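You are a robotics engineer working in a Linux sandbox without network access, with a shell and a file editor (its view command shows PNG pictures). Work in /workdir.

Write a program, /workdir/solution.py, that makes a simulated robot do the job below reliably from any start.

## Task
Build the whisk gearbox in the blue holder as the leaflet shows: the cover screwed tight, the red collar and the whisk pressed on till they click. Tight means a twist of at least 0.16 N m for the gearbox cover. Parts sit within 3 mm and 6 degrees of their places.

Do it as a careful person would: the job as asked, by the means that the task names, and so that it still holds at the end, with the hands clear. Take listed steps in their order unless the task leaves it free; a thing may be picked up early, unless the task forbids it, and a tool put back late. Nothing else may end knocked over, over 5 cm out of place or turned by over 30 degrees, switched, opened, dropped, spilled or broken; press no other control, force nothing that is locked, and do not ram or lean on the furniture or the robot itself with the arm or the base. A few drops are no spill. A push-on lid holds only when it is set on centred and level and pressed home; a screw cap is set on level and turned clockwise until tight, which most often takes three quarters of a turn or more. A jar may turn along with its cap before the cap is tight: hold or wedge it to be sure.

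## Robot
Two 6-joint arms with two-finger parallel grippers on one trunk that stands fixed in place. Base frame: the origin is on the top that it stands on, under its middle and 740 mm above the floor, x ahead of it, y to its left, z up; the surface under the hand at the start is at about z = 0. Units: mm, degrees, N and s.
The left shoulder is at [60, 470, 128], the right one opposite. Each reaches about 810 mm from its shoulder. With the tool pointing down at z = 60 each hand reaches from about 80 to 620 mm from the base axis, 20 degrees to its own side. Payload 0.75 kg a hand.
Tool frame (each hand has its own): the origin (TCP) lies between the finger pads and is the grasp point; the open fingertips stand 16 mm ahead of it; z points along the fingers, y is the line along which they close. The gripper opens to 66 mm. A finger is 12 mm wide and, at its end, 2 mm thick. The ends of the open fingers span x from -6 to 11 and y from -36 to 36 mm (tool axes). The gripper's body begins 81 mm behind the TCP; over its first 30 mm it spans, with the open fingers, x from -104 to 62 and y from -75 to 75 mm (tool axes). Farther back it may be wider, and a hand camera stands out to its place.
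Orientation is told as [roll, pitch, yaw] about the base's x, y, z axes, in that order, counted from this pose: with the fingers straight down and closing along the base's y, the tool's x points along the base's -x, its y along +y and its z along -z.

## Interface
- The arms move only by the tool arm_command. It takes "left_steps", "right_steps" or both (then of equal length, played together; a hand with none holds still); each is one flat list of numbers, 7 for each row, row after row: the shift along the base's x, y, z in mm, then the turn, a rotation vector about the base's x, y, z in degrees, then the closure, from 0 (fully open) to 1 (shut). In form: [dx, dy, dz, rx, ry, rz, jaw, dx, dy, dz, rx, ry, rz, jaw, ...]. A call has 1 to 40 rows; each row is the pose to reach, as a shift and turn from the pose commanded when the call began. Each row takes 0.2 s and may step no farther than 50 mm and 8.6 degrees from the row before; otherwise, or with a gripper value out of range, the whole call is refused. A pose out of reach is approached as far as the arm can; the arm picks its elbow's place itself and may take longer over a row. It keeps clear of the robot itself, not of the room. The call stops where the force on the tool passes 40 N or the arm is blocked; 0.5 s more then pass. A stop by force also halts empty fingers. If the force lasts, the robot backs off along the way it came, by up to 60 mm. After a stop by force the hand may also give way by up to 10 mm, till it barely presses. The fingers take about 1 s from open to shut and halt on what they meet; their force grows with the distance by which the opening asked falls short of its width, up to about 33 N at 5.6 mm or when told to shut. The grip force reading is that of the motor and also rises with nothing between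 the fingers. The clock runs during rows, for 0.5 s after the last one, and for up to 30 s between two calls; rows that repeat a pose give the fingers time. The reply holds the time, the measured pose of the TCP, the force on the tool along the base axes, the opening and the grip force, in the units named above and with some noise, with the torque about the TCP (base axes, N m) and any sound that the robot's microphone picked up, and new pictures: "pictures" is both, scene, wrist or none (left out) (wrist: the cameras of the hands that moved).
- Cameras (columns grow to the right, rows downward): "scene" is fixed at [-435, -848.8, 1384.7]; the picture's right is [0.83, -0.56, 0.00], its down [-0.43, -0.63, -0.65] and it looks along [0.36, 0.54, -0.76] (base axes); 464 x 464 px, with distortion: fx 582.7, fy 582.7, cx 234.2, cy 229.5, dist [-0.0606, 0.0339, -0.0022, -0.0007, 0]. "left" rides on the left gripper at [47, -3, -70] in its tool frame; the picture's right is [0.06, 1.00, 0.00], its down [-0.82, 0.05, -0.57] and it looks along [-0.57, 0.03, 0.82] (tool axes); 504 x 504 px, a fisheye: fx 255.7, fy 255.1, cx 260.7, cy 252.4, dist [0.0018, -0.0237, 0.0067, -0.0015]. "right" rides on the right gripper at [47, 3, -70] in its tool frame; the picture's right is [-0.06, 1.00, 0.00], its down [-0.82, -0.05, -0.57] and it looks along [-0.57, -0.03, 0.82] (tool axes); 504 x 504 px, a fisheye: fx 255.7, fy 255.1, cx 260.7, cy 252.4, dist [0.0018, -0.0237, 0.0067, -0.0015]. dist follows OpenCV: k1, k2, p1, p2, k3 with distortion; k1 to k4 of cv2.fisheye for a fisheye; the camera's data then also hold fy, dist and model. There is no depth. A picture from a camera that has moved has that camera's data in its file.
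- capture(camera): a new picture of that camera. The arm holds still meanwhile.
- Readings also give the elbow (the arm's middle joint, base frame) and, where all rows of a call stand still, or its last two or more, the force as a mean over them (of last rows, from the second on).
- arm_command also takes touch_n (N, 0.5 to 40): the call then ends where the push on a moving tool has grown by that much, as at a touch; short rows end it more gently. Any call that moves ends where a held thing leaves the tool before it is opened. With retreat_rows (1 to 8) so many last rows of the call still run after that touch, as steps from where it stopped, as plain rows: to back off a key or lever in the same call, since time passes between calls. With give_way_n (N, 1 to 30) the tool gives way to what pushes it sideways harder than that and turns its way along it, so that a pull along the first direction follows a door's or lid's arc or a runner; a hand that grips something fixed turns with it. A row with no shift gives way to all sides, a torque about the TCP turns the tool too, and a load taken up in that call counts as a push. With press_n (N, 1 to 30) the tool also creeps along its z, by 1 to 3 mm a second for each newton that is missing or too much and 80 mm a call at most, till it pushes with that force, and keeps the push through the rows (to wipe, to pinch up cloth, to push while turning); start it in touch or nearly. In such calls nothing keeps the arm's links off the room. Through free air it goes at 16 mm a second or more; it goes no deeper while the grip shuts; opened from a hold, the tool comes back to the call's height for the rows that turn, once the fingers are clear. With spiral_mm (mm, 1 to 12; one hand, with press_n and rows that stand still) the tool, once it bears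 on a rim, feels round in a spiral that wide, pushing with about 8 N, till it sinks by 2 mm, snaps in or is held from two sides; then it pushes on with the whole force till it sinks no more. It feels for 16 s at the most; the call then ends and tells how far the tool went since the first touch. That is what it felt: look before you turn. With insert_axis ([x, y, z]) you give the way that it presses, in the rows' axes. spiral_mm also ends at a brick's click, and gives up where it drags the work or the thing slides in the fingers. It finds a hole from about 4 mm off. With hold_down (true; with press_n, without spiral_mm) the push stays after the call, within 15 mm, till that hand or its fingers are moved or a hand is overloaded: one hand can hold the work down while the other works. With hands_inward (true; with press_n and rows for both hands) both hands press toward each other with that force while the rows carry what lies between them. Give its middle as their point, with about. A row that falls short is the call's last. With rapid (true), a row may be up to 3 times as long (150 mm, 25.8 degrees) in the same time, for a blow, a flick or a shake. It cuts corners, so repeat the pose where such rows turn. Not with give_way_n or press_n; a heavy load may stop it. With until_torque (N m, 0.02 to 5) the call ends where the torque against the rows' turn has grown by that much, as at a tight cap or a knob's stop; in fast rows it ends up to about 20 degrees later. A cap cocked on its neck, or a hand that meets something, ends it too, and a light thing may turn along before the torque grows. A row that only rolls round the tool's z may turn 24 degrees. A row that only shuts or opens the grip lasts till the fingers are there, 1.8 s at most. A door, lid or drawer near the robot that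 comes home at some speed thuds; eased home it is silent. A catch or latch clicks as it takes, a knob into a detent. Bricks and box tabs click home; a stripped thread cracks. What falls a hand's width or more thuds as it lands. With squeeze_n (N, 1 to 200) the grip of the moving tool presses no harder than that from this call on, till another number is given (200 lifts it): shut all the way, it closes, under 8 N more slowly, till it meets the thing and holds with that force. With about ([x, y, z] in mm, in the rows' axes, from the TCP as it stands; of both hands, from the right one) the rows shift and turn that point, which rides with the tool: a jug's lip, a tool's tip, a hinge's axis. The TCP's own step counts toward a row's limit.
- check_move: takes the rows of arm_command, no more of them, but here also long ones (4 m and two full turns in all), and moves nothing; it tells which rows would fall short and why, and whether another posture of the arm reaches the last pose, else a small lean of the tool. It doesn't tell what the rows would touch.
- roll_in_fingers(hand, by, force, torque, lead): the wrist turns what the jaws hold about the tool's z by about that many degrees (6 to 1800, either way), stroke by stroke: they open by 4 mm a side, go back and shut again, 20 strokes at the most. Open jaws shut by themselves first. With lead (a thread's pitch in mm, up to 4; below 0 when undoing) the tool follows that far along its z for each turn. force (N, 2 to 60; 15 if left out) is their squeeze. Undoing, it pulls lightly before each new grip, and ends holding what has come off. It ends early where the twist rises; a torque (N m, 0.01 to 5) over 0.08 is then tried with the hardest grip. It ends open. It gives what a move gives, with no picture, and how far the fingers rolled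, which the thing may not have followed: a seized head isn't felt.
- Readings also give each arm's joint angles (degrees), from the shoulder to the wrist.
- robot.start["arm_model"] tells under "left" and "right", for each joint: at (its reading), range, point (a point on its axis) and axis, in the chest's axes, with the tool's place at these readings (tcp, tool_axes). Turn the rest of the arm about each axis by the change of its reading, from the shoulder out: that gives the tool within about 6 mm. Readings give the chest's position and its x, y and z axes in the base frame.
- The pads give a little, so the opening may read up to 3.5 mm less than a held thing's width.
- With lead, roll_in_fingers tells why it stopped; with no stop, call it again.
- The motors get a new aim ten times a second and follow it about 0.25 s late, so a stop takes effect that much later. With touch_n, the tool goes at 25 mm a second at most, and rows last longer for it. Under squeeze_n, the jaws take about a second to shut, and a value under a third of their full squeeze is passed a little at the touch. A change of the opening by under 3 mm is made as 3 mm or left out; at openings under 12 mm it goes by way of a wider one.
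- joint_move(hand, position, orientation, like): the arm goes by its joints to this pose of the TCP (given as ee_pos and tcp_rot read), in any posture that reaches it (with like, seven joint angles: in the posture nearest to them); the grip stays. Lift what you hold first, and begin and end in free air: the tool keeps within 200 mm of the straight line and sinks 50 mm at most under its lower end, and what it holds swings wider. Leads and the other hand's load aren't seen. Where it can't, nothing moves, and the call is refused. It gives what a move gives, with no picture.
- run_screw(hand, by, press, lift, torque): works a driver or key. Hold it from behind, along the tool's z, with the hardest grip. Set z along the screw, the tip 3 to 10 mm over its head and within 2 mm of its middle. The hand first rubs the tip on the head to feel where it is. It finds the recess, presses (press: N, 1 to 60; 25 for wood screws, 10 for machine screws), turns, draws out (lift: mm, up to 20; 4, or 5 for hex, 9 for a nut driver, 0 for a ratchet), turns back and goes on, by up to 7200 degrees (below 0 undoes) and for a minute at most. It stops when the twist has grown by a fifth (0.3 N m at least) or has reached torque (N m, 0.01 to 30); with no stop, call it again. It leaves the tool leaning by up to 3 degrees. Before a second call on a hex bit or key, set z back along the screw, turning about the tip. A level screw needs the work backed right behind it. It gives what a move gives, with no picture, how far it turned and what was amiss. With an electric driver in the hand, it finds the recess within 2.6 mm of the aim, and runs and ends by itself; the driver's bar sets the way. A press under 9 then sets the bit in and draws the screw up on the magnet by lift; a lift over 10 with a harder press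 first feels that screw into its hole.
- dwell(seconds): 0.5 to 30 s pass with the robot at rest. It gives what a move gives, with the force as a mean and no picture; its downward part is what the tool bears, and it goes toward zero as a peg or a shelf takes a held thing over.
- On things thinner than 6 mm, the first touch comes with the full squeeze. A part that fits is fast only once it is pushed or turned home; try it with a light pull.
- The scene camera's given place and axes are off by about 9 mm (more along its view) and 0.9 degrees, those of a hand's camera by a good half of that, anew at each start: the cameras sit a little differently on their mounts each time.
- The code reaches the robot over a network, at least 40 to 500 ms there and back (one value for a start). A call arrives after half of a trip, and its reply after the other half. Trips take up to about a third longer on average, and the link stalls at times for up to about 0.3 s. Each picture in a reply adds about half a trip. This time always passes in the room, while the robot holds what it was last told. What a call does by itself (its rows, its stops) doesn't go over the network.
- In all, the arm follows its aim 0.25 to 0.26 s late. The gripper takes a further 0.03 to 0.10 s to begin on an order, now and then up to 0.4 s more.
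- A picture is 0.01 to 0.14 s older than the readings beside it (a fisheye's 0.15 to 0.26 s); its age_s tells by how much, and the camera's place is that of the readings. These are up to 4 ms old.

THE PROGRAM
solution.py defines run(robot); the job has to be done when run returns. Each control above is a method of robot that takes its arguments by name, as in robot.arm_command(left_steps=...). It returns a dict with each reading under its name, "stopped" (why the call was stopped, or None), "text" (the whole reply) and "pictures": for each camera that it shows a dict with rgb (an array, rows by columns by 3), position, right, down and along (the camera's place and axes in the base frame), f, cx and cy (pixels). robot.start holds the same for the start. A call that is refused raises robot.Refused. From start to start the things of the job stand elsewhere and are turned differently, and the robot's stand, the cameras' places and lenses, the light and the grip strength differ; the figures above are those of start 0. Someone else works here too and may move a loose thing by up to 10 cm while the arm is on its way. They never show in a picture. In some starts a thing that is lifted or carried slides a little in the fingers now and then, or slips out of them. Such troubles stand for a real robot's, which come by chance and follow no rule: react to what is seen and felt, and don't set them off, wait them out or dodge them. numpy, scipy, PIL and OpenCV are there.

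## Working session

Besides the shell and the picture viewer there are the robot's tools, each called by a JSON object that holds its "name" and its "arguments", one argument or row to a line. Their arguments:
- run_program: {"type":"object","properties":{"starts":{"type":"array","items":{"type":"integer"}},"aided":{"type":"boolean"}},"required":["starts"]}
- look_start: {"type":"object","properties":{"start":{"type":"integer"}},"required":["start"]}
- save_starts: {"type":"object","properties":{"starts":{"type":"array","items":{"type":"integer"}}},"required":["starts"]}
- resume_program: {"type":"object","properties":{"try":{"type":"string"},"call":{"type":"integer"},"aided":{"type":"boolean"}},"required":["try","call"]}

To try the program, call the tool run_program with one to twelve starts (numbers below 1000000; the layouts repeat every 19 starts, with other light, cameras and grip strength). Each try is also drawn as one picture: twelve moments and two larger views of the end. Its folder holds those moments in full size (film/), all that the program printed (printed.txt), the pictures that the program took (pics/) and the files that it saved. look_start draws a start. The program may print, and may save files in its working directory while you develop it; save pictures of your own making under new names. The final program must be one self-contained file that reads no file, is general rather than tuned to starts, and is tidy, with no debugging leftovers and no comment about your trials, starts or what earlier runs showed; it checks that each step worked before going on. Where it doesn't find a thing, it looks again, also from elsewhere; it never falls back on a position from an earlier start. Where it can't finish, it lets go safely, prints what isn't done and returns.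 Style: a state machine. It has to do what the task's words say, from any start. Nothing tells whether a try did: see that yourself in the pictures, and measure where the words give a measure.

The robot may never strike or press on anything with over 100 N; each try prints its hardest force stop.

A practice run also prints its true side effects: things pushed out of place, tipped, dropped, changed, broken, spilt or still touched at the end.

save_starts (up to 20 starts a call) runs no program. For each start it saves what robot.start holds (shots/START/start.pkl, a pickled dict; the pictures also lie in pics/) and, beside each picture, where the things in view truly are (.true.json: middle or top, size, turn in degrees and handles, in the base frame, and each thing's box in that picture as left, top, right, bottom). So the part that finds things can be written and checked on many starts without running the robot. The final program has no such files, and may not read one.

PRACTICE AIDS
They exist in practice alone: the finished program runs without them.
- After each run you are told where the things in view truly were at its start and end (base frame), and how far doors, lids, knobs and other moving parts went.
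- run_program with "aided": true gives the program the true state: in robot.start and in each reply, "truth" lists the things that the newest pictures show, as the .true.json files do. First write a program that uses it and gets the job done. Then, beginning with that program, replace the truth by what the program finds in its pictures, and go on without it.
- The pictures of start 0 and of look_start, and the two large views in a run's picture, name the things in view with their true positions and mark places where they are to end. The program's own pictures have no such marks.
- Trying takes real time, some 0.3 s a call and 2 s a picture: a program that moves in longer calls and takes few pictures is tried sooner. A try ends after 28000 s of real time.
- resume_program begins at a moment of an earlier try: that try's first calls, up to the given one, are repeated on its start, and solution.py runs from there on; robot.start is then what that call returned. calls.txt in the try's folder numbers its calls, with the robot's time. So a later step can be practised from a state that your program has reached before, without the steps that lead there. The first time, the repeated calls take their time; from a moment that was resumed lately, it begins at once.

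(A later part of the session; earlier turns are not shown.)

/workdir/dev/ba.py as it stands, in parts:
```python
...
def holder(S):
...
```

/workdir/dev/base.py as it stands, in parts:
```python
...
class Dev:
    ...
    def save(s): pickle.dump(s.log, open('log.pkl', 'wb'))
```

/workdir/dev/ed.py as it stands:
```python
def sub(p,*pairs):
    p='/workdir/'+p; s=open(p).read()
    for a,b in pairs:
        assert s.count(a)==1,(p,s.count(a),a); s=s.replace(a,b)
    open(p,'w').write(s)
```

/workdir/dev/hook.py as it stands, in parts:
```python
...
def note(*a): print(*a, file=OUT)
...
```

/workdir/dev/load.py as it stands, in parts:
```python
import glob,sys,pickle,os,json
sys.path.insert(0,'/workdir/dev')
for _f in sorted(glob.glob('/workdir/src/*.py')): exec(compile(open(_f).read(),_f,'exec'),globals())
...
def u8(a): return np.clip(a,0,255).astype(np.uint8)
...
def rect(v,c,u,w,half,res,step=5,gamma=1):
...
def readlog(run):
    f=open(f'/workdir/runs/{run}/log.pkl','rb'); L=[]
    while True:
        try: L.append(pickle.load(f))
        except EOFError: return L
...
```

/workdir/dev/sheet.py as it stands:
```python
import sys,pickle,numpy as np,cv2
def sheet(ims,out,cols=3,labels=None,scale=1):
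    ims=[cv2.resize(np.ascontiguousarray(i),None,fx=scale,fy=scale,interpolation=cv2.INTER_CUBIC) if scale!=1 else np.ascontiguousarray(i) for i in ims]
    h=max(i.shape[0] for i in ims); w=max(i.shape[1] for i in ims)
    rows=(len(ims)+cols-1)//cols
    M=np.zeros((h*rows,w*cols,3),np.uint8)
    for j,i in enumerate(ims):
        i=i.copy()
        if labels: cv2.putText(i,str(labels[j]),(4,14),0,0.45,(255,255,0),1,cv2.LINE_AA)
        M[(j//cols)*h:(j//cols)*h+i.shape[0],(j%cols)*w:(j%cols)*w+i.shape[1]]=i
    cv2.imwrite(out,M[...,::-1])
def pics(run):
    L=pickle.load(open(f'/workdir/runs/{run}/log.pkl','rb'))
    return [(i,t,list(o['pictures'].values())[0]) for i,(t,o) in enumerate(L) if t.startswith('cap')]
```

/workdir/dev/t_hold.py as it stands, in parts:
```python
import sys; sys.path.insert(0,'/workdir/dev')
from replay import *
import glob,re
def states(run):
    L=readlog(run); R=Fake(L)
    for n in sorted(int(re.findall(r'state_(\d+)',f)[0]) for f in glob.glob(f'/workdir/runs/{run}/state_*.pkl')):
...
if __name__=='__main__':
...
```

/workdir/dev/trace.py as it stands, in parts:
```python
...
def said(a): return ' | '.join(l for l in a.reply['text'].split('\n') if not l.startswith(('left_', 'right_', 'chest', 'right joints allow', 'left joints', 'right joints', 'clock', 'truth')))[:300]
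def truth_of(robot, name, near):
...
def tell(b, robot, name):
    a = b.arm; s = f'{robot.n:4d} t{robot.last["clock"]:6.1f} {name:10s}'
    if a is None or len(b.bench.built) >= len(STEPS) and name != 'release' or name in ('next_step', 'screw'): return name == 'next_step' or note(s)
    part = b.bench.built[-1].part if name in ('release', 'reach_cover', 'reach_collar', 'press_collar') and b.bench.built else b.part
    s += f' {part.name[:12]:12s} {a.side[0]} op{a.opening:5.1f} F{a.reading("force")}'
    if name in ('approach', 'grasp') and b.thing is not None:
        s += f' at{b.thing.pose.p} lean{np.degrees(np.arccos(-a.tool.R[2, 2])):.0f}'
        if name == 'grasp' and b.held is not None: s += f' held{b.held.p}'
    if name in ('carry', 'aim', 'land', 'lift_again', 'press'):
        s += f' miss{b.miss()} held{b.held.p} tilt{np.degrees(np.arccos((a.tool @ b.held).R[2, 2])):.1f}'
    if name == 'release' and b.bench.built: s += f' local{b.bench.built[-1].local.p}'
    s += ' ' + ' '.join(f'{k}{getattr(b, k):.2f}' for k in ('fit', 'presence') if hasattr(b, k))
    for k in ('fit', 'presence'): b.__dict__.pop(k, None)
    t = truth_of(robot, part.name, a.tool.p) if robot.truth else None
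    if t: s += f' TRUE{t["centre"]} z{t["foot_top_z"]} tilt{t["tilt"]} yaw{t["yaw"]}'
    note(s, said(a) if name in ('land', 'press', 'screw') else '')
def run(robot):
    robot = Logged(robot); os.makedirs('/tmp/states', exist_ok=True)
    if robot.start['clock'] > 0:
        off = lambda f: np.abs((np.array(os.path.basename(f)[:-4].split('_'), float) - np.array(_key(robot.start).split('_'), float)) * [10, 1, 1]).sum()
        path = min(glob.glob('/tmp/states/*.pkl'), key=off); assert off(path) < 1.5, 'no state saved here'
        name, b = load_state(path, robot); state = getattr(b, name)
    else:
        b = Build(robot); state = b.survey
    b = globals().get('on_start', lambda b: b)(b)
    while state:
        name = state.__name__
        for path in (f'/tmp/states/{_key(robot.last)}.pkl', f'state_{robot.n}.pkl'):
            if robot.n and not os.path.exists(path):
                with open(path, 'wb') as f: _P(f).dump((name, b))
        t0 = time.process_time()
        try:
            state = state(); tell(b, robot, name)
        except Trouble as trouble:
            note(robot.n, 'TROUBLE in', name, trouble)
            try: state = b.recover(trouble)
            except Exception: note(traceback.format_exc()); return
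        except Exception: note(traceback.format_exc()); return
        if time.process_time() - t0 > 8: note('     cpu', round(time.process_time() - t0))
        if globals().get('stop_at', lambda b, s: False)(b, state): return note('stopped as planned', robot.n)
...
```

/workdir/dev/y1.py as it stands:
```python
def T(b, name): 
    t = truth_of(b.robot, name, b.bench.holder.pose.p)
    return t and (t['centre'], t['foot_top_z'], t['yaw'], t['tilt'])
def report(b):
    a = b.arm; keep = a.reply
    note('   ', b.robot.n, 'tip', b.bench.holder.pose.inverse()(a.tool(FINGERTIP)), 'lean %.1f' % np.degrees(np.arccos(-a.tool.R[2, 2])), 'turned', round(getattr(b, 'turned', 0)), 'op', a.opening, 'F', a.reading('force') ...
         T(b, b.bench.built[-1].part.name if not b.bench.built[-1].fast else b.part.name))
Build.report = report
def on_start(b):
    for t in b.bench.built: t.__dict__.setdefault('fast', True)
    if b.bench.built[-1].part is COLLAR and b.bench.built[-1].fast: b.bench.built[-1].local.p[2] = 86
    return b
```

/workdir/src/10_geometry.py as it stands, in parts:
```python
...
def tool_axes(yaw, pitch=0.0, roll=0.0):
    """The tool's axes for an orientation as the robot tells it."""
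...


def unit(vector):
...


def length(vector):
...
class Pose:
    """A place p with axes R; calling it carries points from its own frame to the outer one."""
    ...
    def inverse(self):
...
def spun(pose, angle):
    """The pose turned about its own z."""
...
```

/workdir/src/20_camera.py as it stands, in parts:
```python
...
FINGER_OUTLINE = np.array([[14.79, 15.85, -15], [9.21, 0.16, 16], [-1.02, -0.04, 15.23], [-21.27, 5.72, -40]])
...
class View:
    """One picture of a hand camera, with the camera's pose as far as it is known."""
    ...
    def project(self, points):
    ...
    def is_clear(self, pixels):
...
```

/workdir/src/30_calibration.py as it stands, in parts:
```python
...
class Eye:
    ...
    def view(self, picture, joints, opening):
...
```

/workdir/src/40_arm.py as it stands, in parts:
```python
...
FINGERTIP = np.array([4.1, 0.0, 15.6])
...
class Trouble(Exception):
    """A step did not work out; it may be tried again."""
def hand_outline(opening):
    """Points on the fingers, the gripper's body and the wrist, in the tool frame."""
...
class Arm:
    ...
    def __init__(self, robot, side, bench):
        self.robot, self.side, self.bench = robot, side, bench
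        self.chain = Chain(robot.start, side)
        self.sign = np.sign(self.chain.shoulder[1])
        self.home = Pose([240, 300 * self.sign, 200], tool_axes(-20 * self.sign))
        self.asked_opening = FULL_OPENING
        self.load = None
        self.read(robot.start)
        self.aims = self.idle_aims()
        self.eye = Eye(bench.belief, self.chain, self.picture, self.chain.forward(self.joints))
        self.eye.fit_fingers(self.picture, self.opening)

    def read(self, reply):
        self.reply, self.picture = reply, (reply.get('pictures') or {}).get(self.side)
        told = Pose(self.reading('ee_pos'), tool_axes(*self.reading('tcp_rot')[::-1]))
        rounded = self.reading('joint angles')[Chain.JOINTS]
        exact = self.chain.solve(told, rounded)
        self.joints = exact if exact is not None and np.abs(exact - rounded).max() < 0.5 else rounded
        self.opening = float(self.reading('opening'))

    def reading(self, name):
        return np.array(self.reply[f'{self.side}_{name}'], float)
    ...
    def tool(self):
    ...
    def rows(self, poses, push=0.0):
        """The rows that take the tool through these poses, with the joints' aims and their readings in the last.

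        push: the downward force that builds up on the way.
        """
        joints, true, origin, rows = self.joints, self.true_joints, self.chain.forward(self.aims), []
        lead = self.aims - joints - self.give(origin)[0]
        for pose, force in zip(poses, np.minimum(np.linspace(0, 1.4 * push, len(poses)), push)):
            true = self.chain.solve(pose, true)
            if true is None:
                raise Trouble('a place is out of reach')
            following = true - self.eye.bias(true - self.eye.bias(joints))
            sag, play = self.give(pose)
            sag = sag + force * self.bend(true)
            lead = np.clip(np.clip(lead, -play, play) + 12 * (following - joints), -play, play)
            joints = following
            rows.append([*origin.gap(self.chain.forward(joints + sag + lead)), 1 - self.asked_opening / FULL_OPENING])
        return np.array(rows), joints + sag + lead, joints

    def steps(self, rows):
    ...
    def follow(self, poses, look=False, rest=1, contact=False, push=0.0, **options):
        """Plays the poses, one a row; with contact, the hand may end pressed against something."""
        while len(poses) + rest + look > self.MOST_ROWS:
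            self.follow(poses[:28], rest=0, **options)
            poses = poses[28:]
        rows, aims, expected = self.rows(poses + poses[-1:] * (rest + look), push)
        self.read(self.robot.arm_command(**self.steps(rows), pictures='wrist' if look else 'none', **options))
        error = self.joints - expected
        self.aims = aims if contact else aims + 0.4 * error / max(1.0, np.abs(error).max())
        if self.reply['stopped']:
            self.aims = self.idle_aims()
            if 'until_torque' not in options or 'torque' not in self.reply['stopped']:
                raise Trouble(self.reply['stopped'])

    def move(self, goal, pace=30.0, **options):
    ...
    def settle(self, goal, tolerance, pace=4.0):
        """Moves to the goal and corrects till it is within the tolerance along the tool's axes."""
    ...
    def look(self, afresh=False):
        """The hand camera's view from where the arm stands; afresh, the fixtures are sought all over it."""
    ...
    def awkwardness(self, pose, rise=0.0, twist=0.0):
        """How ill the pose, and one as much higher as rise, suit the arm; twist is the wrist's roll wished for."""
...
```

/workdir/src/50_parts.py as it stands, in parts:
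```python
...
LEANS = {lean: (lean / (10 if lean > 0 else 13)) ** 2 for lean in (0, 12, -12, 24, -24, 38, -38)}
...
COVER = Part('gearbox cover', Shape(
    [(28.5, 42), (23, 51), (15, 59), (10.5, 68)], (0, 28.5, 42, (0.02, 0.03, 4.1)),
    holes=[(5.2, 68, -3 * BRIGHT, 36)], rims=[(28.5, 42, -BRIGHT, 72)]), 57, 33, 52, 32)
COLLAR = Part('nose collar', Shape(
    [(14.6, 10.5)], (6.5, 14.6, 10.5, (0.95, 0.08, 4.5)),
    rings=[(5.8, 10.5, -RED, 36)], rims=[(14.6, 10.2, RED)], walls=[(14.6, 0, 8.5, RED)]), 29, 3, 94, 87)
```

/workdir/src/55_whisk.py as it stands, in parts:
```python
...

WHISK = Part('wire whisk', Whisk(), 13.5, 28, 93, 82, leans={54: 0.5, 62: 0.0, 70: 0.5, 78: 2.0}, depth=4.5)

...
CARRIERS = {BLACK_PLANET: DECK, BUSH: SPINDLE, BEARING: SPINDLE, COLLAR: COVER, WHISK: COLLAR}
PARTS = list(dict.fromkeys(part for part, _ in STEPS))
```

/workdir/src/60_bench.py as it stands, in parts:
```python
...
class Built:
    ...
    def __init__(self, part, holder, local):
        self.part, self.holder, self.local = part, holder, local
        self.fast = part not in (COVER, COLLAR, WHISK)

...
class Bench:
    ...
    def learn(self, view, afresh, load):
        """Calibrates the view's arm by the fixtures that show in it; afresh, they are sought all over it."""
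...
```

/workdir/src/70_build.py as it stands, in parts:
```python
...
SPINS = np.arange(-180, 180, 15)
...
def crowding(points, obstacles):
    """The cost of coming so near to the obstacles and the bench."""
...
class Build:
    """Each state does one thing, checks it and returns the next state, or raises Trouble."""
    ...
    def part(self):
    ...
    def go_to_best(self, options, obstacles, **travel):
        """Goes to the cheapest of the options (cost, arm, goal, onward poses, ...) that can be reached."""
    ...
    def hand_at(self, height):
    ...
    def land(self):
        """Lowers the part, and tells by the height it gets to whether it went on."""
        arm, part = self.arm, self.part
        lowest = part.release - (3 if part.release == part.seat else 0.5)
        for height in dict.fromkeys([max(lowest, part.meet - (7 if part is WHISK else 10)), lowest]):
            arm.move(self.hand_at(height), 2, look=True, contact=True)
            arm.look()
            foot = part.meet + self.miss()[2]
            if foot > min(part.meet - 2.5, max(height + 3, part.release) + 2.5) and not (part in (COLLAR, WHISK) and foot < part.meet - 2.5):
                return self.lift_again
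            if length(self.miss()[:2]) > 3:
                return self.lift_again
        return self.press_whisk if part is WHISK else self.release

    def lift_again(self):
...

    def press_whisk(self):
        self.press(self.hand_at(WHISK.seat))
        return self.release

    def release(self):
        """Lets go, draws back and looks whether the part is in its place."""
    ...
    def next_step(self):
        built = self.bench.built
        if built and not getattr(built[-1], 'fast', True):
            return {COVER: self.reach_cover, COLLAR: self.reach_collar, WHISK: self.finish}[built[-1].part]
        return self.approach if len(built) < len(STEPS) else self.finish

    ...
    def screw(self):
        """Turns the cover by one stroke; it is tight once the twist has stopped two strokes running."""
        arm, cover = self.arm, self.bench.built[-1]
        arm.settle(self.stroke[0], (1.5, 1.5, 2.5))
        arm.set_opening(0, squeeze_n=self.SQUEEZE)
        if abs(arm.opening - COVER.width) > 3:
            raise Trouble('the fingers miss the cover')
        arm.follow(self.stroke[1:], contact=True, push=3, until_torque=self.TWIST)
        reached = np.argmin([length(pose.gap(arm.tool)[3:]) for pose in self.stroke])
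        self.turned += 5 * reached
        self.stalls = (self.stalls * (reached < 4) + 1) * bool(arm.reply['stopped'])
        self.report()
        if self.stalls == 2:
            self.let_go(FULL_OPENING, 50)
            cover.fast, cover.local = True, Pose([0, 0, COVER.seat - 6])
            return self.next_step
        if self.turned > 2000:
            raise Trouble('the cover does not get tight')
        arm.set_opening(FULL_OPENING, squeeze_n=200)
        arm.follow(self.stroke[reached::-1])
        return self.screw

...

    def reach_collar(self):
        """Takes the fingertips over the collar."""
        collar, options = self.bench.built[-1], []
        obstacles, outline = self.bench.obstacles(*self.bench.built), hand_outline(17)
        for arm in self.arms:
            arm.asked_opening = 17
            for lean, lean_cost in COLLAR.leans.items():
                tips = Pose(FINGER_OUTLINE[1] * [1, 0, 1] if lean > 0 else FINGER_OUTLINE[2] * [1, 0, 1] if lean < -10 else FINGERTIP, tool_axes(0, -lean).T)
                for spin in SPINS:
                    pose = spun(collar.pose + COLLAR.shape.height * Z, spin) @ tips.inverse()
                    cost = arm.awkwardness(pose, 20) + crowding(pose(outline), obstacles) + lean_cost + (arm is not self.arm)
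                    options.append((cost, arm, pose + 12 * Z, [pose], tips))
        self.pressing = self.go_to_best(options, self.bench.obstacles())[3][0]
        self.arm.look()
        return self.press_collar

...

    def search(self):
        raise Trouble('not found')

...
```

View /workdir/v/a.png

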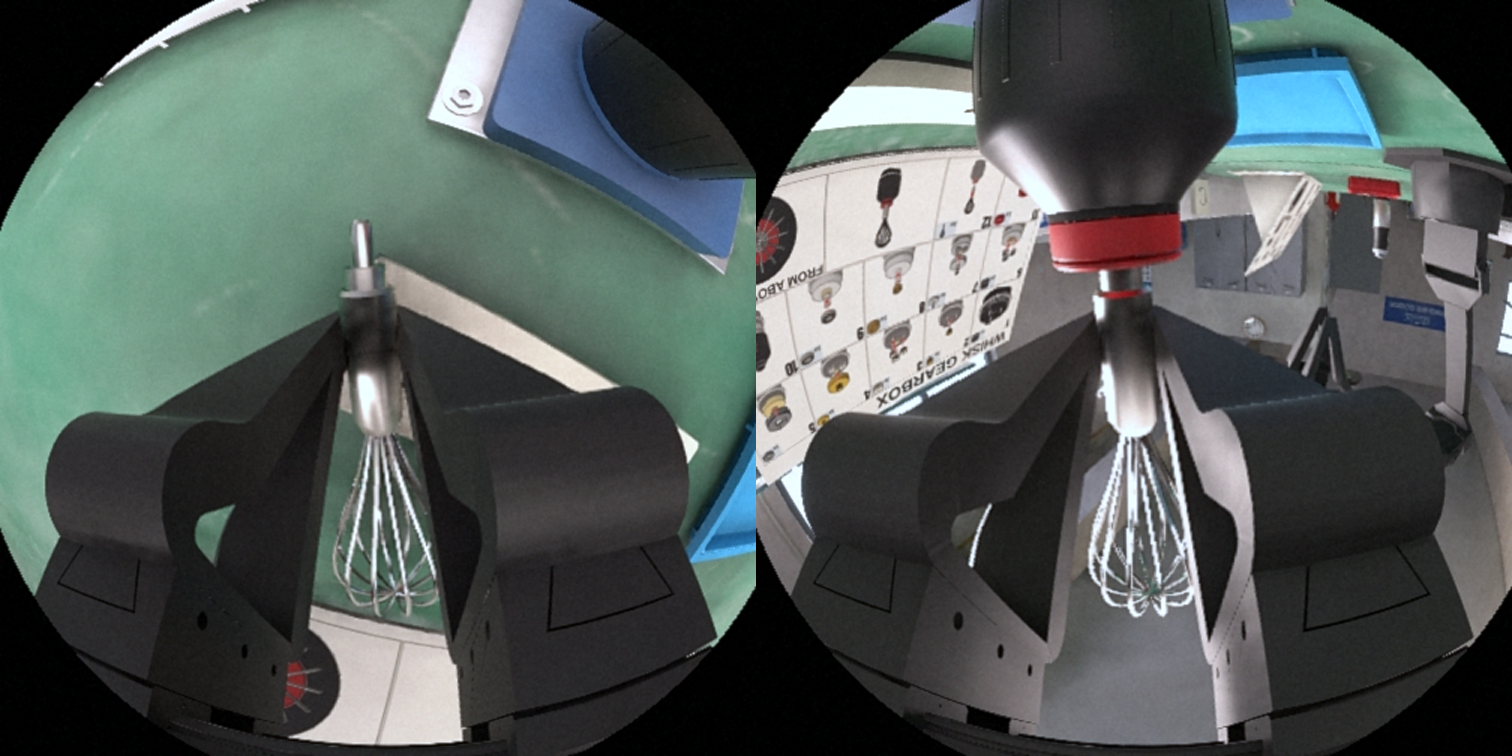

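View /workdir/runs/028_start0/film.png

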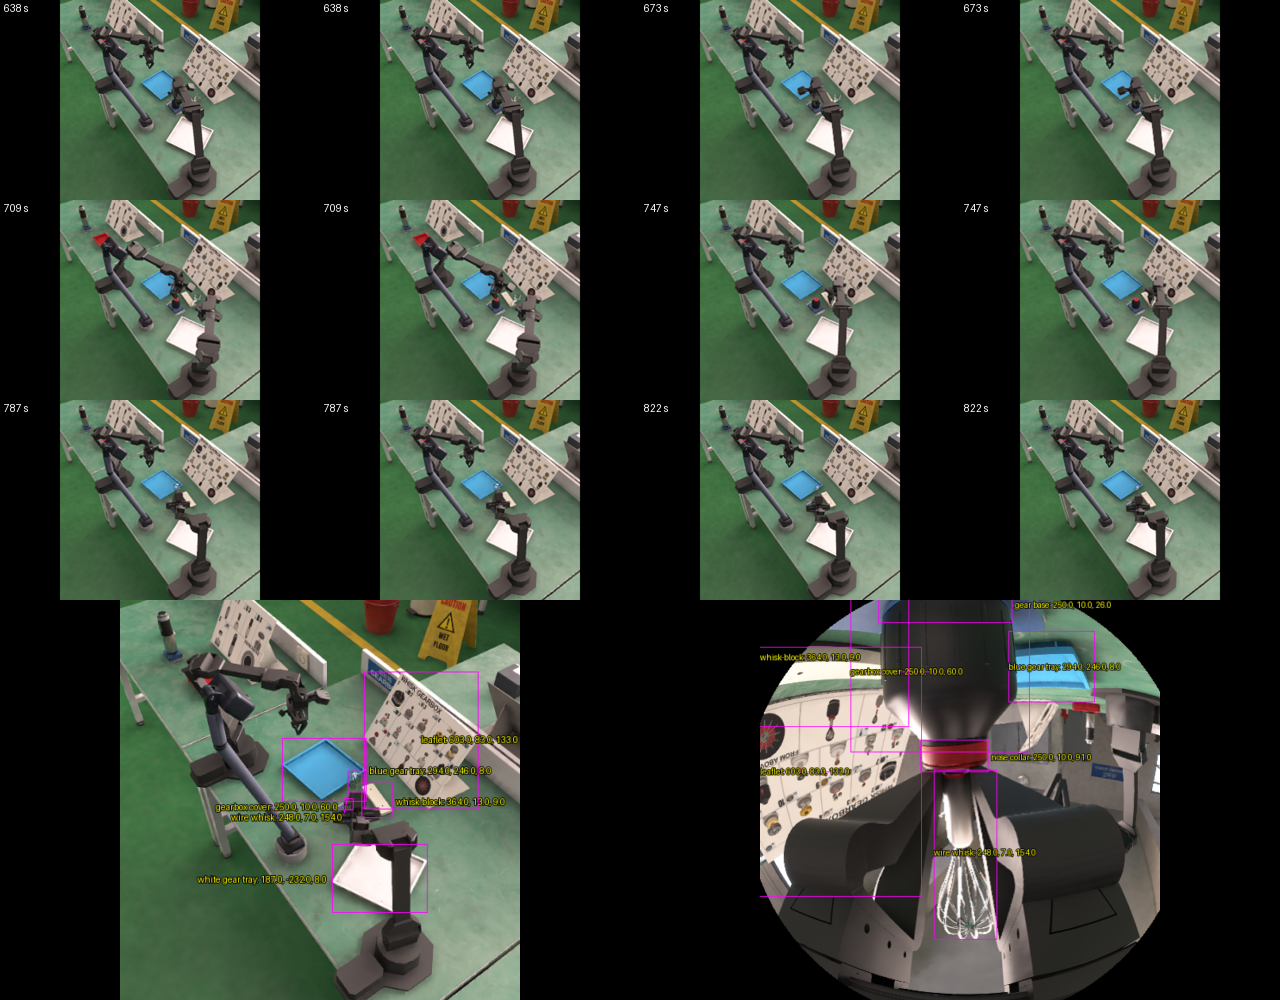

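```bash
cd /workdir; cat > /tmp/a.py <<'E'
import sys; sys.path.insert(0,'/workdir/dev')
from load import *
import re,collections
C=collections.Counter()
for run in sorted(os.listdir('runs')):
    if not os.path.exists(f'runs/{run}/log.pkl') or run<'016': continue
    try: L=readlog(run)
    except Exception as e: print(run,e); continue
    for i,(n,k,o) in enumerate(L):
        if isinstance(o,dict) and 'heard' in o.get('text',''):
            print(run,i,n,[l for l in o['text'].split('\n') if 'heard' in l], o.get('heard'), o.get('stopped'))
        if isinstance(o,dict) and o.get('stopped'): C[re.sub(r'[\d.]+','#',o['stopped'])]+=1
print(C); print(list(L[5][2].keys()))
E
python /tmp/a.py; grep -n "tip" runs/027_start0/out.txt | cut -c1-250 | tail -12
```

```text
027_start0 36 arm_command ['heard: snap'] snap None
Counter({'stopped in row # (right hand): the torque grew by the amount asked; the commanded pose is now the measured one': 3, 'stopped in row # (right hand): the force on the tool passed its limit at # N (the readings are from after the stop); the commanded pose is now the measured one': 1, 'stopped in row # (left hand): the held thing left the tool; the commanded pose is now the measured one': 1})
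['stopped', 'text', 'clock', 'left_ee_pos', 'left_tcp_rot', 'left_force', 'left_mean force', 'left_wrist_torque', 'left_opening', 'left_finger_force', 'left_joint angles', 'left_elbow', 'right_ee_pos', 'right_tcp_rot', 'right_force', 'right_mean force', 'right_wrist_torque', 'right_opening', 'right_finger_force', 'right_joint angles', 'right_elbow', "right joints allow a turn about the tool's z of", 'chest position', 'chest axes', 'truth', 'pictures']
1:    3 tip [ 0.9 -0.2 61.9] lean 0.9 turned 1085 op 57.1 F [0.9 3.5 0.8] M [-0.21, 0.01, 0.0] stopped in row 34 (right hand): the torque grew by the amount asked; the commanded pose is now the measured one ([250.0, 10.0, 60.0], [26.0, 94.0], -52.0, 
3:    8 tip [-3.4  1.3 60.6] lean 0.2 turned 1095 op 56.4 F [1.7 4.7 2.3] M [-0.25, -0.04, -0.01] stopped in row 3 (right hand): the torque grew by the amount asked; the commanded pose is now the measured one ([250.0, 10.0, 60.0], [26.0, 95.0], -52.0
12:    34 tip [ 0.1 -0.6 98.1] lean 0.7 turned 1095 op 17.2 F [ 2.7 -7.3  5.3] M [-0.02, -0.01, 0.02]  ([250.0, 10.0, 93.0], [87.0, 98.0], -130.0, 0)
13:    35 tip [ 0.8 -0.7 97.7] lean 0.2 turned 1095 op 17.2 F [-0.9  0.1 17.8] M [0.16, 0.12, 0.04]  ([250.0, 10.0, 92.0], [87.0, 98.0], -130.0, 0)
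14:    36 tip [ 0.5 -0.4 96.9] lean 0.3 turned 1095 op 17.2 F [ 1.9 -3.  26.6] M [0.03, 0.2, 0.0] heard: snap ([250.0, 10.0, 91.0], [86.0, 97.0], -130.0, 0)
15:    37 tip [ 0.7 -0.4 97. ] lean 0.1 turned 1095 op 17.2 F [-1.4  2.7 24.7] M [-0.09, 0.13, -0.03]  ([250.0, 10.0, 91.0], [86.0, 97.0], -130.0, 0)
16:    38 tip [ 0.7 -0.3 96.9] lean 0.4 turned 1095 op 17.2 F [ 1.6 -3.  35.7] M [0.08, 0.27, 0.04]  ([250.0, 10.0, 91.0], [86.0, 96.0], -130.0, 0)
```

```bash
cd /workdir; cat > /tmp/e.py <<'E'
import sys; sys.path.insert(0,'/workdir/dev')
from ed import sub
s=open('/workdir/src/70_build.py').read()
a=s.index('    def reach_collar(self):'); b=s.index('    def search(self):')
s=s[:a]+'''    def reach_top(self):
        """Takes the fingertips over the part that is to be pressed home."""
        thing, options = self.bench.built[-1], []
        opening, top = PRESS_OPENINGS[thing.part], thing.pose + thing.part.shape.height * Z
        obstacles, outline = self.bench.obstacles(*self.bench.built), hand_outline(opening)
        for arm in self.arms:
            arm.asked_opening = opening
            for lean, lean_cost in LEANS.items():
                tip = FINGERTIP if lean == 0 else FINGER_OUTLINE[1 if lean > 0 else 2] * [1, 0, 1]
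                for spin in SPINS:
                    pose = spun(top, spin) @ Pose(tip, tool_axes(0, -lean).T).inverse()
                    cost = arm.awkwardness(pose, 20) + crowding(pose(outline), obstacles) + lean_cost + (arm is not self.arm)
                    options.append((cost, arm, pose + 14 * Z, [pose]))
        self.pressing = self.go_to_best(options, self.bench.obstacles())[3][0]
        self.arm.look()
        return self.press

    def press(self):
        """Pushes on the part's top, harder each time, till it clicks."""
        arm, thing = self.arm, self.bench.built[-1]
        arm.settle(self.pressing + 4 * Z, (1, 1, 2))
        for push in range(12, 50, 6):
            arm.follow([self.pressing + -2 * Z] * 9, look=True, contact=True, push=push)
            self.report()
            if arm.clicked or arm.reading('force')[2] > 33:
                break
        arm.move(self.pressing + 30 * Z, 5, look=True)
        arm.look()
        self.report()
        if not arm.clicked:
            raise Trouble(f'the {thing.part.name} does not click')
        arm.clicked, thing.fast = False, True
        thing.local.p[2] = HOMES[thing.part]
        return self.next_step

'''+s[b:]
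open('/workdir/src/70_build.py','w').write(s)
sub('src/70_build.py',
("""        return self.press_whisk if part is WHISK else self.release
""","""        return self.release
"""),
("""    def press_whisk(self):
        self.press(self.hand_at(WHISK.seat))
        return self.release

""",""),
("""        if built and not getattr(built[-1], 'fast', True):
            return {COVER: self.reach_cover, COLLAR: self.reach_collar, WHISK: self.finish}[built[-1].part]
""","""        if built and not built[-1].fast:
            return self.reach_cover if built[-1].part is COVER else self.reach_top
"""),
("Pose([0, 0, COVER.seat - 6])","Pose([0, 0, HOMES[COVER]])"))
sub('src/55_whisk.py',("28, 93, 82, leans","28, 93, 86, leans"),
("PARTS = list(","""HOMES = {COVER: 26, COLLAR: 86, WHISK: 82}
PRESS_OPENINGS = {COLLAR: 17, WHISK: 12}
PARTS = list("""))
sub('src/60_bench.py',("part not in (COVER, COLLAR, WHISK)","part not in HOMES"))
sub('src/40_arm.py',("        self.load = None\n","        self.load, self.clicked = None, False\n"),
("        self.opening = float(self.reading('opening'))\n","        self.opening = float(self.reading('opening'))\n        self.clicked |= 'snap' in str(reply.get('heard'))\n"),
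("        return np.array(rows), joints + sag + lead, joints\n","""        count = int(max(length(rows[0][:3]) / 45, length(rows[0][3:6]) / 8)) + 1
        easing = [[*np.multiply(rows[0][:6], k / count), rows[0][6]] for k in range(1, count)]
        return np.array(easing + rows), joints + sag + lead, joints
"""),
("while len(poses) + rest + look > self.MOST_ROWS:","while len(poses) + rest + look > self.MOST_ROWS - 1:"))
sub('dev/trace.py',("('release', 'reach_cover', 'reach_collar', 'press_collar')","('release', 'reach_cover', 'reach_top', 'press')"),
("if name in ('carry', 'aim', 'land', 'lift_again', 'press'):","if name in ('carry', 'aim', 'land', 'lift_again'):"),
("and name != 'release' or","and name not in ('release', 'reach_top', 'press') or"),
("state = getattr(b, name)\n","state = getattr(b, {'press_whisk': 'release'}.get(name, name))\n"))
open('/workdir/dev/y1.py','w').write('''def T(b, name): 
    t = truth_of(b.robot, name, b.bench.holder.pose.p)
    return t and (t['centre'], t['foot_top_z'], t['yaw'], t['tilt'])
def report(b):
    a = b.arm
    note('   ', b.robot.n, 'tip', b.bench.holder.pose.inverse()(a.tool(FINGERTIP)), 'lean %.1f' % np.degrees(np.arccos(-a.tool.R[2, 2])), 'turned', round(getattr(b, 'turned', 0)), 'op', a.opening, 'F', a.reading('force'), 'M', a.reading('wrist_torque').tolist(), said(a)[:60],
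         T(b, b.bench.built[-1].part.name))
Build.report = report
def on_start(b):
    for t in b.bench.built: t.__dict__.setdefault('fast', True)
    for a in b.arms: a.__dict__.setdefault('clicked', False)
    return b
''')
E
python /tmp/e.py && dev/build.sh trace y1
```

```text
1778 solution.py
```

{"name": "resume_program", "arguments": {
  "try": "028_start0",
  "call": 335,
  "aided": true
}}

```text
start 0: the program ran to its end; ended at 836 s after 15 calls; force stops 0; side effects: none; picture: runs/029_start0/film.png
truly, at the start (base frame, mm): brass pinion middle [438.0, 190.0, 9.0], turned 21.0 degrees; yellow bell gear middle [124.0, -207.0, 17.0], turned -64.0 degrees; pin deck middle [168.0, -297.0, 17.0], turned -64.0 degrees; spindle gear middle [210.0, -165.0, 24.0], turned -64.0 degrees; brass bush middle [348.0, 318.0, 9.0], turned -83.0 degrees; spindle bearing middle [356.0, 253.0, 8.0], turned -83.0 degrees; white planet gear middle [225.0, 304.0, 9.0], turned -83.0 degrees; black planet gear middle [287.0, 311.0, 9.0], turned -83.0 degrees; white planet gear middle [233.0, 239.0, 9.0], turned -83.0 degrees; black planet gear middle [294.0, 246.0, 9.0], turned -83.0 degrees; white planet gear middle [240.0, 174.0, 9.0], turned -83.0 degrees; black planet gear middle [302.0, 182.0, 9.0], turned -83.0 degrees; gearbox cover middle [254.0, -255.0, 38.0], turned -64.0 degrees; nose collar middle [363.0, 189.0, 9.0], turned -83.0 degrees; wire whisk middle [388.0, -29.0, 23.0], turned -51.0 degrees; blue gear tray middle [294.0, 246.0, 8.0], turned -83.0 degrees
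truly, at the end (base frame, mm): spindle gear middle [250.0, 11.0, 73.0], turned -80.0 degrees; gearbox cover middle [250.0, 10.0, 60.0], turned -51.0 degrees; nose collar middle [250.0, 10.0, 91.0], turned -129.0 degrees; wire whisk middle [250.0, 11.0, 151.0], turned -105.0 degrees; white gear tray middle [187.0, -232.0, 8.0], turned -64.0 degrees; blue gear tray middle [294.0, 246.0, 8.0], turned -83.0 degrees; gear base middle [250.0, 10.0, 26.0], turned -91.0 degrees; whisk block middle [364.0, 13.0, 9.0], turned -98.0 degrees; leaflet middle [603.0, 83.0, 133.0], turned -95.0 degrees
```

```bash
cd /workdir; cat runs/029_start0/out.txt | cut -c1-330; cat runs/029_start0/moves.txt | cut -c1-200
```

```text
   3 t 809.8 release    wire whisk   r op 22.4 F[ 3.   7.  -5.2] local[-1.3 -1.3 86. ]  TRUE[249.0, 10.0, 157.0] z[87.0, 227.0] tilt1 yaw-105.0 
   5 t 818.0 reach_top  wire whisk   r op 11.6 F[ 6.8 15.5  6.7]  TRUE[249.0, 10.0, 157.0] z[87.0, 227.0] tilt1 yaw-105.0 
    9 tip [  1.5   2.6 227. ] lean 12.4 turned 1095 op 11.6 F [ 3.2  7.  10. ] M [-0.23, 0.11, 0.04]  ([250.0, 10.0, 157.0], [87.0, 227.0], -105.0, 1)
    10 tip [  2.2   5.  221.2] lean 11.7 turned 1095 op 11.6 F [-0.9 -4.6 11.7] M [0.06, -0.33, -0.04] heard: snap ([251.0, 11.0, 151.0], [81.0, 221.0], -105.0, 1)
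    11 tip [ -0.2   5.3 254.7] lean 11.7 turned 1095 op 11.6 F [ -5.7 -11.7  -8.1] M [0.24, -0.02, 0.02]  ([250.0, 11.0, 151.0], [81.0, 221.0], -105.0, 0)
  11 t 829.9 press      wire whisk   r op 11.6 F[ -5.7 -11.7  -8.1]  TRUE[250.0, 11.0, 151.0] z[81.0, 221.0] tilt0 yaw-105.0 
  15 t 835.5 finish    
1 r 1 goal [251.8  -2.7 119.8] err [-0.1 -0.1  0.1 -0.1 -0.1  0. ] F [ 0.5 -1.3  3.4] op 12.5
3 r 10 goal [228.9 -41.1 126.4] err [ 0.8 -0.2  4.2  0.6 -0.1  0. ] F [ 3.   7.  -5.2] op 22.4
5 r 28 goal [256.8   8.2 256.6] err [ 1.8  1.  -0.2  0.   0.   0. ] F [ 6.8 15.5  6.7] op 11.6
6 r 3 goal [256.8   8.2 246.6] err [ 0.3  1.1 -0.1  0.2  0.1  0.1] F [ 6.9 14.6  6.7] op 11.6
7 r 1 goal [256.8   8.2 246.6] err [-0.7 -1.3 -0.6 -0.6  0.  -0. ] F [ 0.7  1.5 -2. ] op 11.6
8 r 1 goal [256.8   8.2 246.6] err [-0.8  0.3  0.4  0.3  0.  -0. ] F [ 4.6 10.6  4.3] op 11.6
9 r 9 goal [256.8   8.2 240.6] err [ 1.5 -1.   2.6  0.3 -0.4 -0. ] F [ 3.2  7.  10. ] op 11.6
10 r 9 goal [256.8   8.2 240.6] err [ 2.3  1.6 -3.3 -0.3  0.1 -0.2] F [-0.9 -4.6 11.7] op 11.6
11 r 8 goal [256.8   8.2 272.6] err [-0.2  2.  -2.  -0.3  0.3 -0.2] F [ -5.7 -11.7  -8.1] op 11.6
13 l 3 goal [240. 300. 200.] err [-1.5 -0.9  1.3 -0.2 -0.4 -0. ] F [ 4.4 -5.5  3.3] op 11.9
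15 r 15 goal [ 240. -300.  200.] err [-0.3 -0.   1.8 -0.2 -0.4 -0. ] F [5.5 4.8 2. ] op 11.6
```

View /workdir/runs/029_start0/film.png

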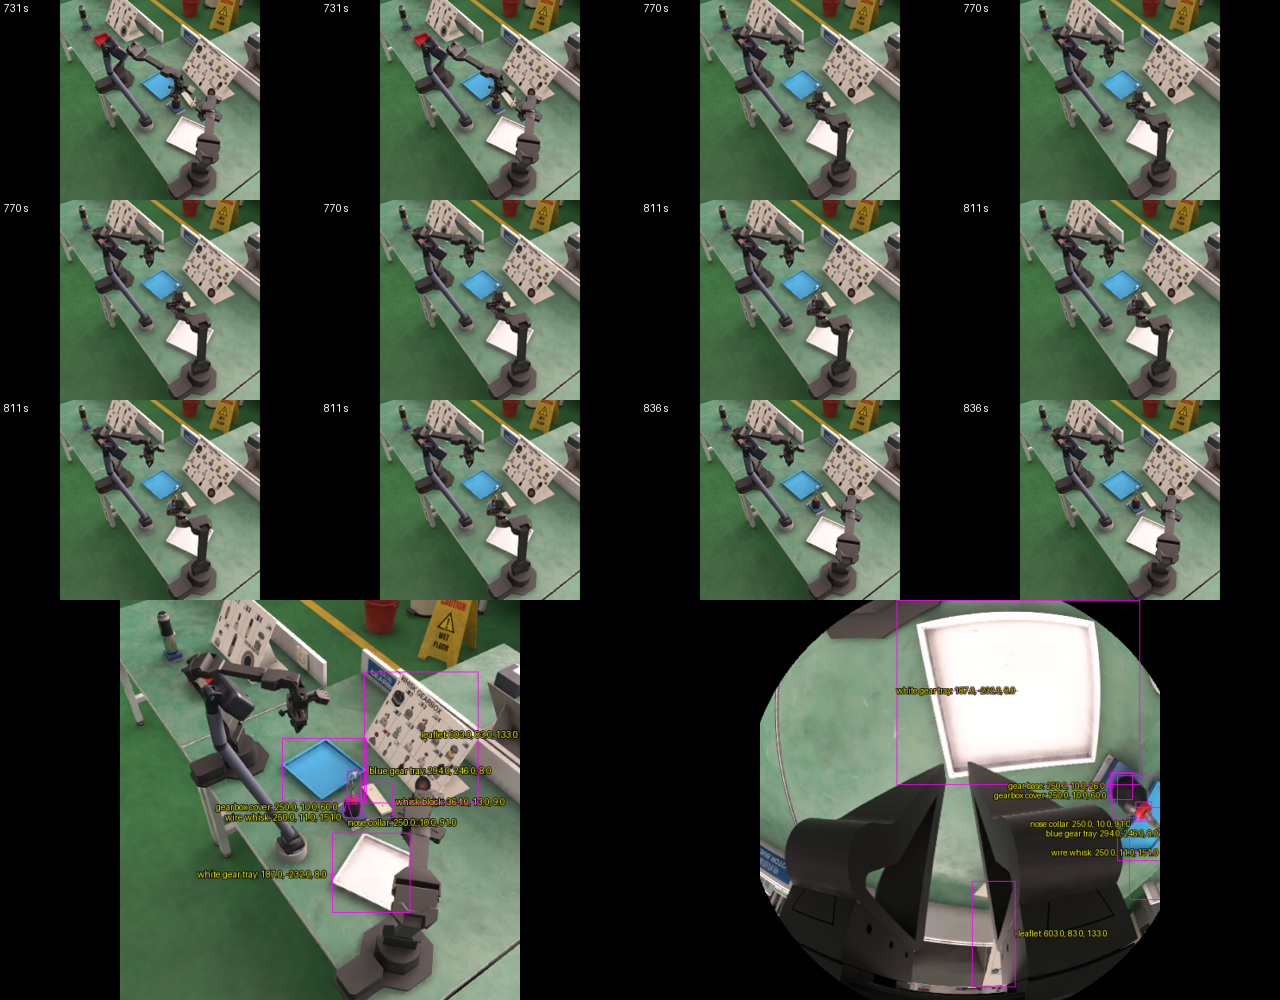

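```bash
cd /workdir
cat > /tmp/a.py <<'E'
import sys; sys.path.insert(0,'/workdir/dev')
from t_hold import *
from PIL import Image
ims=[]
for n,name,b,L in states('029_start0'):
    print(n,name)
    if n in (3,):
        a=b.arm; pic=(L[n][2].get('pictures') or {}).get(a.side)
        v=a.eye.view(pic,a.joints,a.opening); b.bench.learn(v,False,None)
        print(v.matched, v.pose.p, b.bench.holder.pose.p, b.bench.built[-2].local.p)
        c=b.bench.built[-2].pose.p*[1,1,0]
        u=unit(np.cross(Z,v.pose.p-c))
        for z in (100,150,200):
            ims.append(rect(v,c+[0,0,z],u,Z,30,0.1))
Image.fromarray(np.hstack(ims)).save('v/a.png')
E
python /tmp/a.py
```

```text
3 next_step
{<load.Holder object at 0x7f5837193a10>: (np.float64(1.0), 14), <load.Box object at 0x7f5837193b60>: (np.float64(0.8717948717948718), 39)} [ 181.  -105.4   94.4] [256.5   4.1   0. ] [-1.3 -1.3 86.2]
5 press
11 next_step
```

View /workdir/v/a.png

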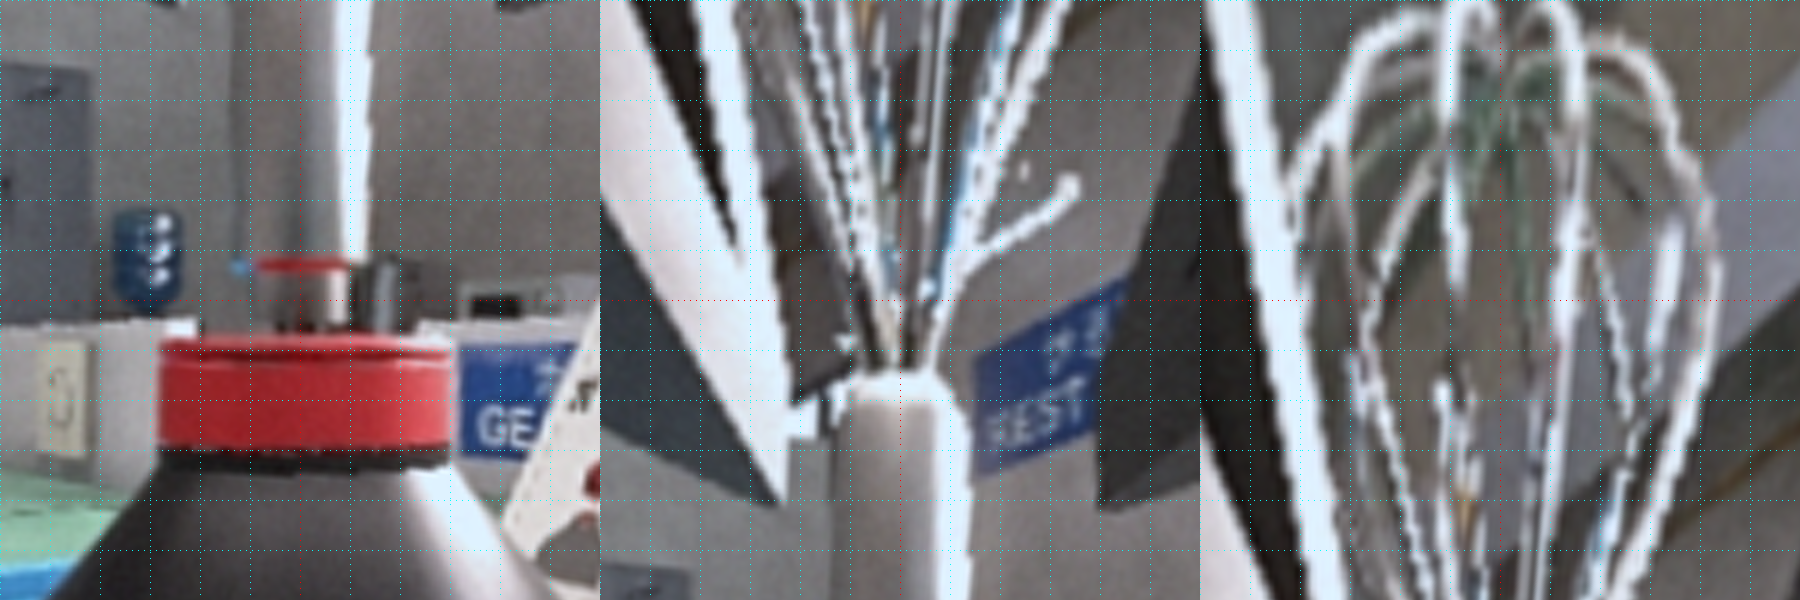

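```bash
cd /workdir; ls runs | tr '\n' ' '; cat > /tmp/a.py <<'E'
import sys; sys.path.insert(0,'/workdir/dev')
from t_hold import *
from PIL import Image
for s in range(19):
    T={}
    for f in sorted(glob.glob(f'shots/{s}/pics/*.true.json')):
        for t in json.load(open(f))['things']: T.setdefault(t['name'],t)
    g=lambda n:(np.array(T[n]['centre'],int).tolist(),int(T[n]['yaw']),T[n]['tilt']) if n in T else None
    print(s,'base',g('gear base')[0][:2],'pinion',g('brass pinion') and g('brass pinion')[0],'whisk',g('wire whisk'),'blk',g('whisk block') and g('whisk block')[0][:2],'blue',g('blue gear tray')[0][:2],'white',g('white gear tray')[0][:2])
E
python /tmp/a.py
```

```text
002_start11 003_start4 004_start5 006_start5 007_start24 007_start5 008_start24 008_start5 009_start5 010_start5 011_start24 011_start5 012_start1 012_start5 013_start24 013_start5 014_start0 014_start1 014_start2 014_start3 014_start4 014_start5 014_start6 014_start7 014_start8 014_start9 015_start0 015_start16 015_start5 016_start1 016_start5 017_start0 017_start16 017_start5 018_start5 019_start17 020_start0 020_start16 020_start17 020_start5 021_start0 022_start0 023_start0 024_start0 025_start0 026_start0 027_start0 028_start0 029_start0 Traceback (most recent call last):
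  File "/tmp/a.py", line 9, in <module>
    print(s,'base',g('gear base')[0][:2],'pinion',g('brass pinion') and g('brass pinion')[0],'whisk',g('wire whisk'),'blk',g('whisk block') and g('whisk block')[0][:2],'blue',g('blue gear tray')[0][:2],'white',g('white gear tray')[0][:2])
                   ~~~~~~~~~~~~~~^^^
TypeError: 'NoneType' object is not subscriptable
```

{"name": "look_start", "arguments": {
  "start": 4
}}

```text
clock: 0.0
left_ee_pos: [278.0, 76.9, 277.1]
left_tcp_rot: [0.8, 0.4, -0.2]
left_force: [0.3, 0.3, -0.5]
left_wrist_torque: [0.05, -0.02, 0.04]
left_opening: 66.0
left_finger_force: 0.0
left_joint angles: [61.0, 21.9, 0.0, 50.1, 0.0, 108.9, 60.7]
left_elbow: [141.1, 323.9, 384.1]
right_ee_pos: [367.3, -198.0, 226.2]
right_tcp_rot: [-0.5, 0.6, 0.2]
right_force: [-0.6, 1.3, -0.4]
right_wrist_torque: [-0.03, 0.05, 0.01]
right_opening: 66.0
right_finger_force: 0.1
right_joint angles: [41.5, 10.6, 0.0, 76.7, 0.0, 93.5, 41.3]
right_elbow: [145.0, -395.0, 412.0]
chest position: [-0.0, 0.1, 127.9]
chest axes: [[1.0, 0.0, 0.0], [0.0, 1.0, 0.0], [0.0, 0.0, 1.0]]
pictures: runs/030_start4/pics/000_scene.png, runs/030_start4/pics/000_right.png, runs/030_start4/pics/000_left.png
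```

View /workdir/runs/030_start4/pics/000_left.png

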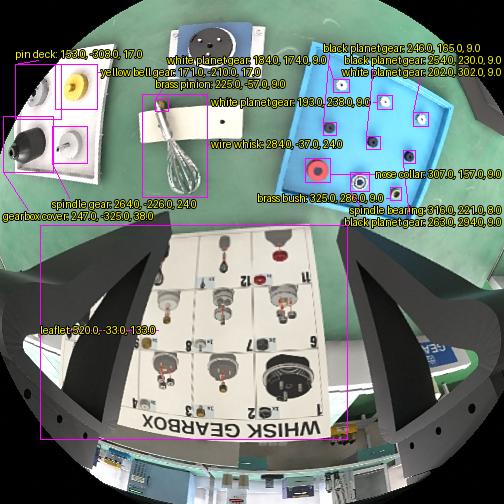

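```bash
cd /workdir; sed -i "s/g('gear base')\[0\]\[:2\]/(g('gear base') or [[0,0]])[0][:2]/; s/g('blue gear tray')\[0\]/(g('blue gear tray') or [[0,0]])[0]/; s/g('white gear tray')\[0\]/(g('white gear tray') or [[0,0]])[0]/" /tmp/a.py; python /tmp/a.py
```

```text
0 base [0, 0] pinion [438, 190, 9] whisk ([388, -29, 23], -51, 94) blk None blue [294, 246] white [0, 0]
1 base [200, -40] pinion [413, -211, 9] whisk ([291, -158, 15], -104, 81) blk None blue [0, 0] white [0, 0]
2 base [0, 0] pinion [162, -147, 9] whisk ([358, 39, 15], -91, 81) blk None blue [0, 0] white [307, -256]
3 base [0, 0] pinion [322, -48, 9] whisk ([299, 115, 15], -125, 81) blk None blue [262, 290] white [0, 0]
4 base [0, 0] pinion [225, -57, 9] whisk ([284, -37, 24], 18, 94) blk None blue [0, 0] white [0, 0]
5 base [250, 10] pinion [461, 98, 9] whisk ([347, -44, 24], 61, 95) blk None blue [0, 0] white [0, 0]
6 base [0, 0] pinion [377, 267, 9] whisk ([175, -121, 15], -132, 81) blk [325, -40] blue [0, 0] white [0, 0]
7 base [0, 0] pinion [298, 62, 9] whisk ([126, 12, 15], 158, 81) blk None blue [310, 235] white [0, 0]
8 base [0, 0] pinion [123, -81, 9] whisk ([21, -205, 15], -168, 81) blk None blue [275, 178] white [0, 0]
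9 base [0, 0] pinion [157, 64, 9] whisk ([401, 27, 23], -23, 93) blk [348, 20] blue [0, 0] white [0, 0]
10 base [0, 0] pinion [450, 160, 9] whisk ([405, 2, 24], -40, 93) blk None blue [306, 266] white [0, 0]
11 base [0, 0] pinion [108, -7, 9] whisk ([331, -32, 77], -97, 0) blk None blue [0, 0] white [303, -212]
12 base [0, 0] pinion [425, 264, 9] whisk ([359, 43, 23], 156, 93) blk [398, 52] blue [0, 0] white [0, 0]
13 base [0, 0] pinion [444, -14, 9] whisk ([425, -173, 15], 38, 81) blk [375, 10] blue [0, 0] white [0, 0]
14 base [0, 0] pinion [179, 13, 15] whisk ([341, -44, 23], 51, 92) blk None blue [277, 182] white [0, 0]
15 base [200, -40] pinion [143, -38, 9] whisk ([346, -93, 26], 8, 97) blk None blue [0, 0] white [0, 0]
16 base [0, 0] pinion [361, 7, 9] whisk ([346, -132, 24], 138, 94) blk [375, -90] blue [0, 0] white [0, 0]
17 base [0, 0] pinion [-4, 233, 9] whisk ([317, 74, 15], -8, 81) blk None blue [274, 348] white [0, 0]
18 base [0, 0] pinion [311, 58, 9] whisk ([211, -14, 15], -179, 81) blk None blue [0, 0] white [0, 0]
```

```bash
cd /workdir; ls runs/014_start4/pics runs/003_start4/pics | tr '\n' ' '; cat > /tmp/a.py <<'E'
import sys; sys.path.insert(0,'/workdir/dev')
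from load import *
from PIL import Image
ims=[]
for f in sorted(glob.glob('runs/014_start4/pics/*.png')):
    if 'scene' in f: continue
    J=json.load(open(f[:-4]+'.json'))
    pic=dict(J,rgb=np.array(Image.open(f).convert('RGB')))
    try: v=View(pic,Pose(J['position'],np.array([J['right'],J['down'],J['along']]).T),np.ones(3))
    except Exception as e: print(f,e,J.keys()); continue
    p=np.array([225,-57,9.]); u=v.project(p); d=length(v.pose.p-p)
    if v.is_clear(u) and d<330:
        c=np.clip(u.astype(int),50,454); ims.append(cv2.resize(u8(v.rgb[c[1]-50:c[1]+50,c[0]-50:c[0]+50]),None,fx=4,fy=4,interpolation=cv2.INTER_CUBIC)); print(f,d,v.pose.p)
Image.fromarray(np.hstack(ims[:4])).save('v/a.png')
E
python /tmp/a.py
```

```text
runs/003_start4/pics: 000_left.json 000_left.png 000_right.json 000_right.png 000_scene.json 000_scene.png 003_left.json 003_left.png 006_left.json 006_left.png 008_left.json 008_left.png 010_left.json 010_left.png 013_left.json 013_left.png 015_left.json 015_left.png 020_right.json 020_right.png 022_right.json 022_right.png 025_right.json 025_right.png 027_right.json 027_right.png 029_right.json 029_right.png 032_right.json 032_right.png  runs/014_start4/pics: 000_left.json 000_left.png 000_right.json 000_right.png 000_scene.json 000_scene.png 002_left.json 002_left.png 004_right.json 004_right.png 007_left.json 007_left.png 009_right.json 009_right.png Traceback (most recent call last):
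  File "/tmp/a.py", line 14, in <module>
    Image.fromarray(np.hstack(ims[:4])).save('v/a.png')
                    ~~~~~~~~~^^^^^^^^^
    return _nx.concatenate(arrs, 1, dtype=dtype, casting=casting)
           ~~~~~~~~~~~~~~~^^^^^^^^^^^^^^^^^^^^^^^^^^^^^^^^^^^^^^^
ValueError: need at least one array to concatenate
```

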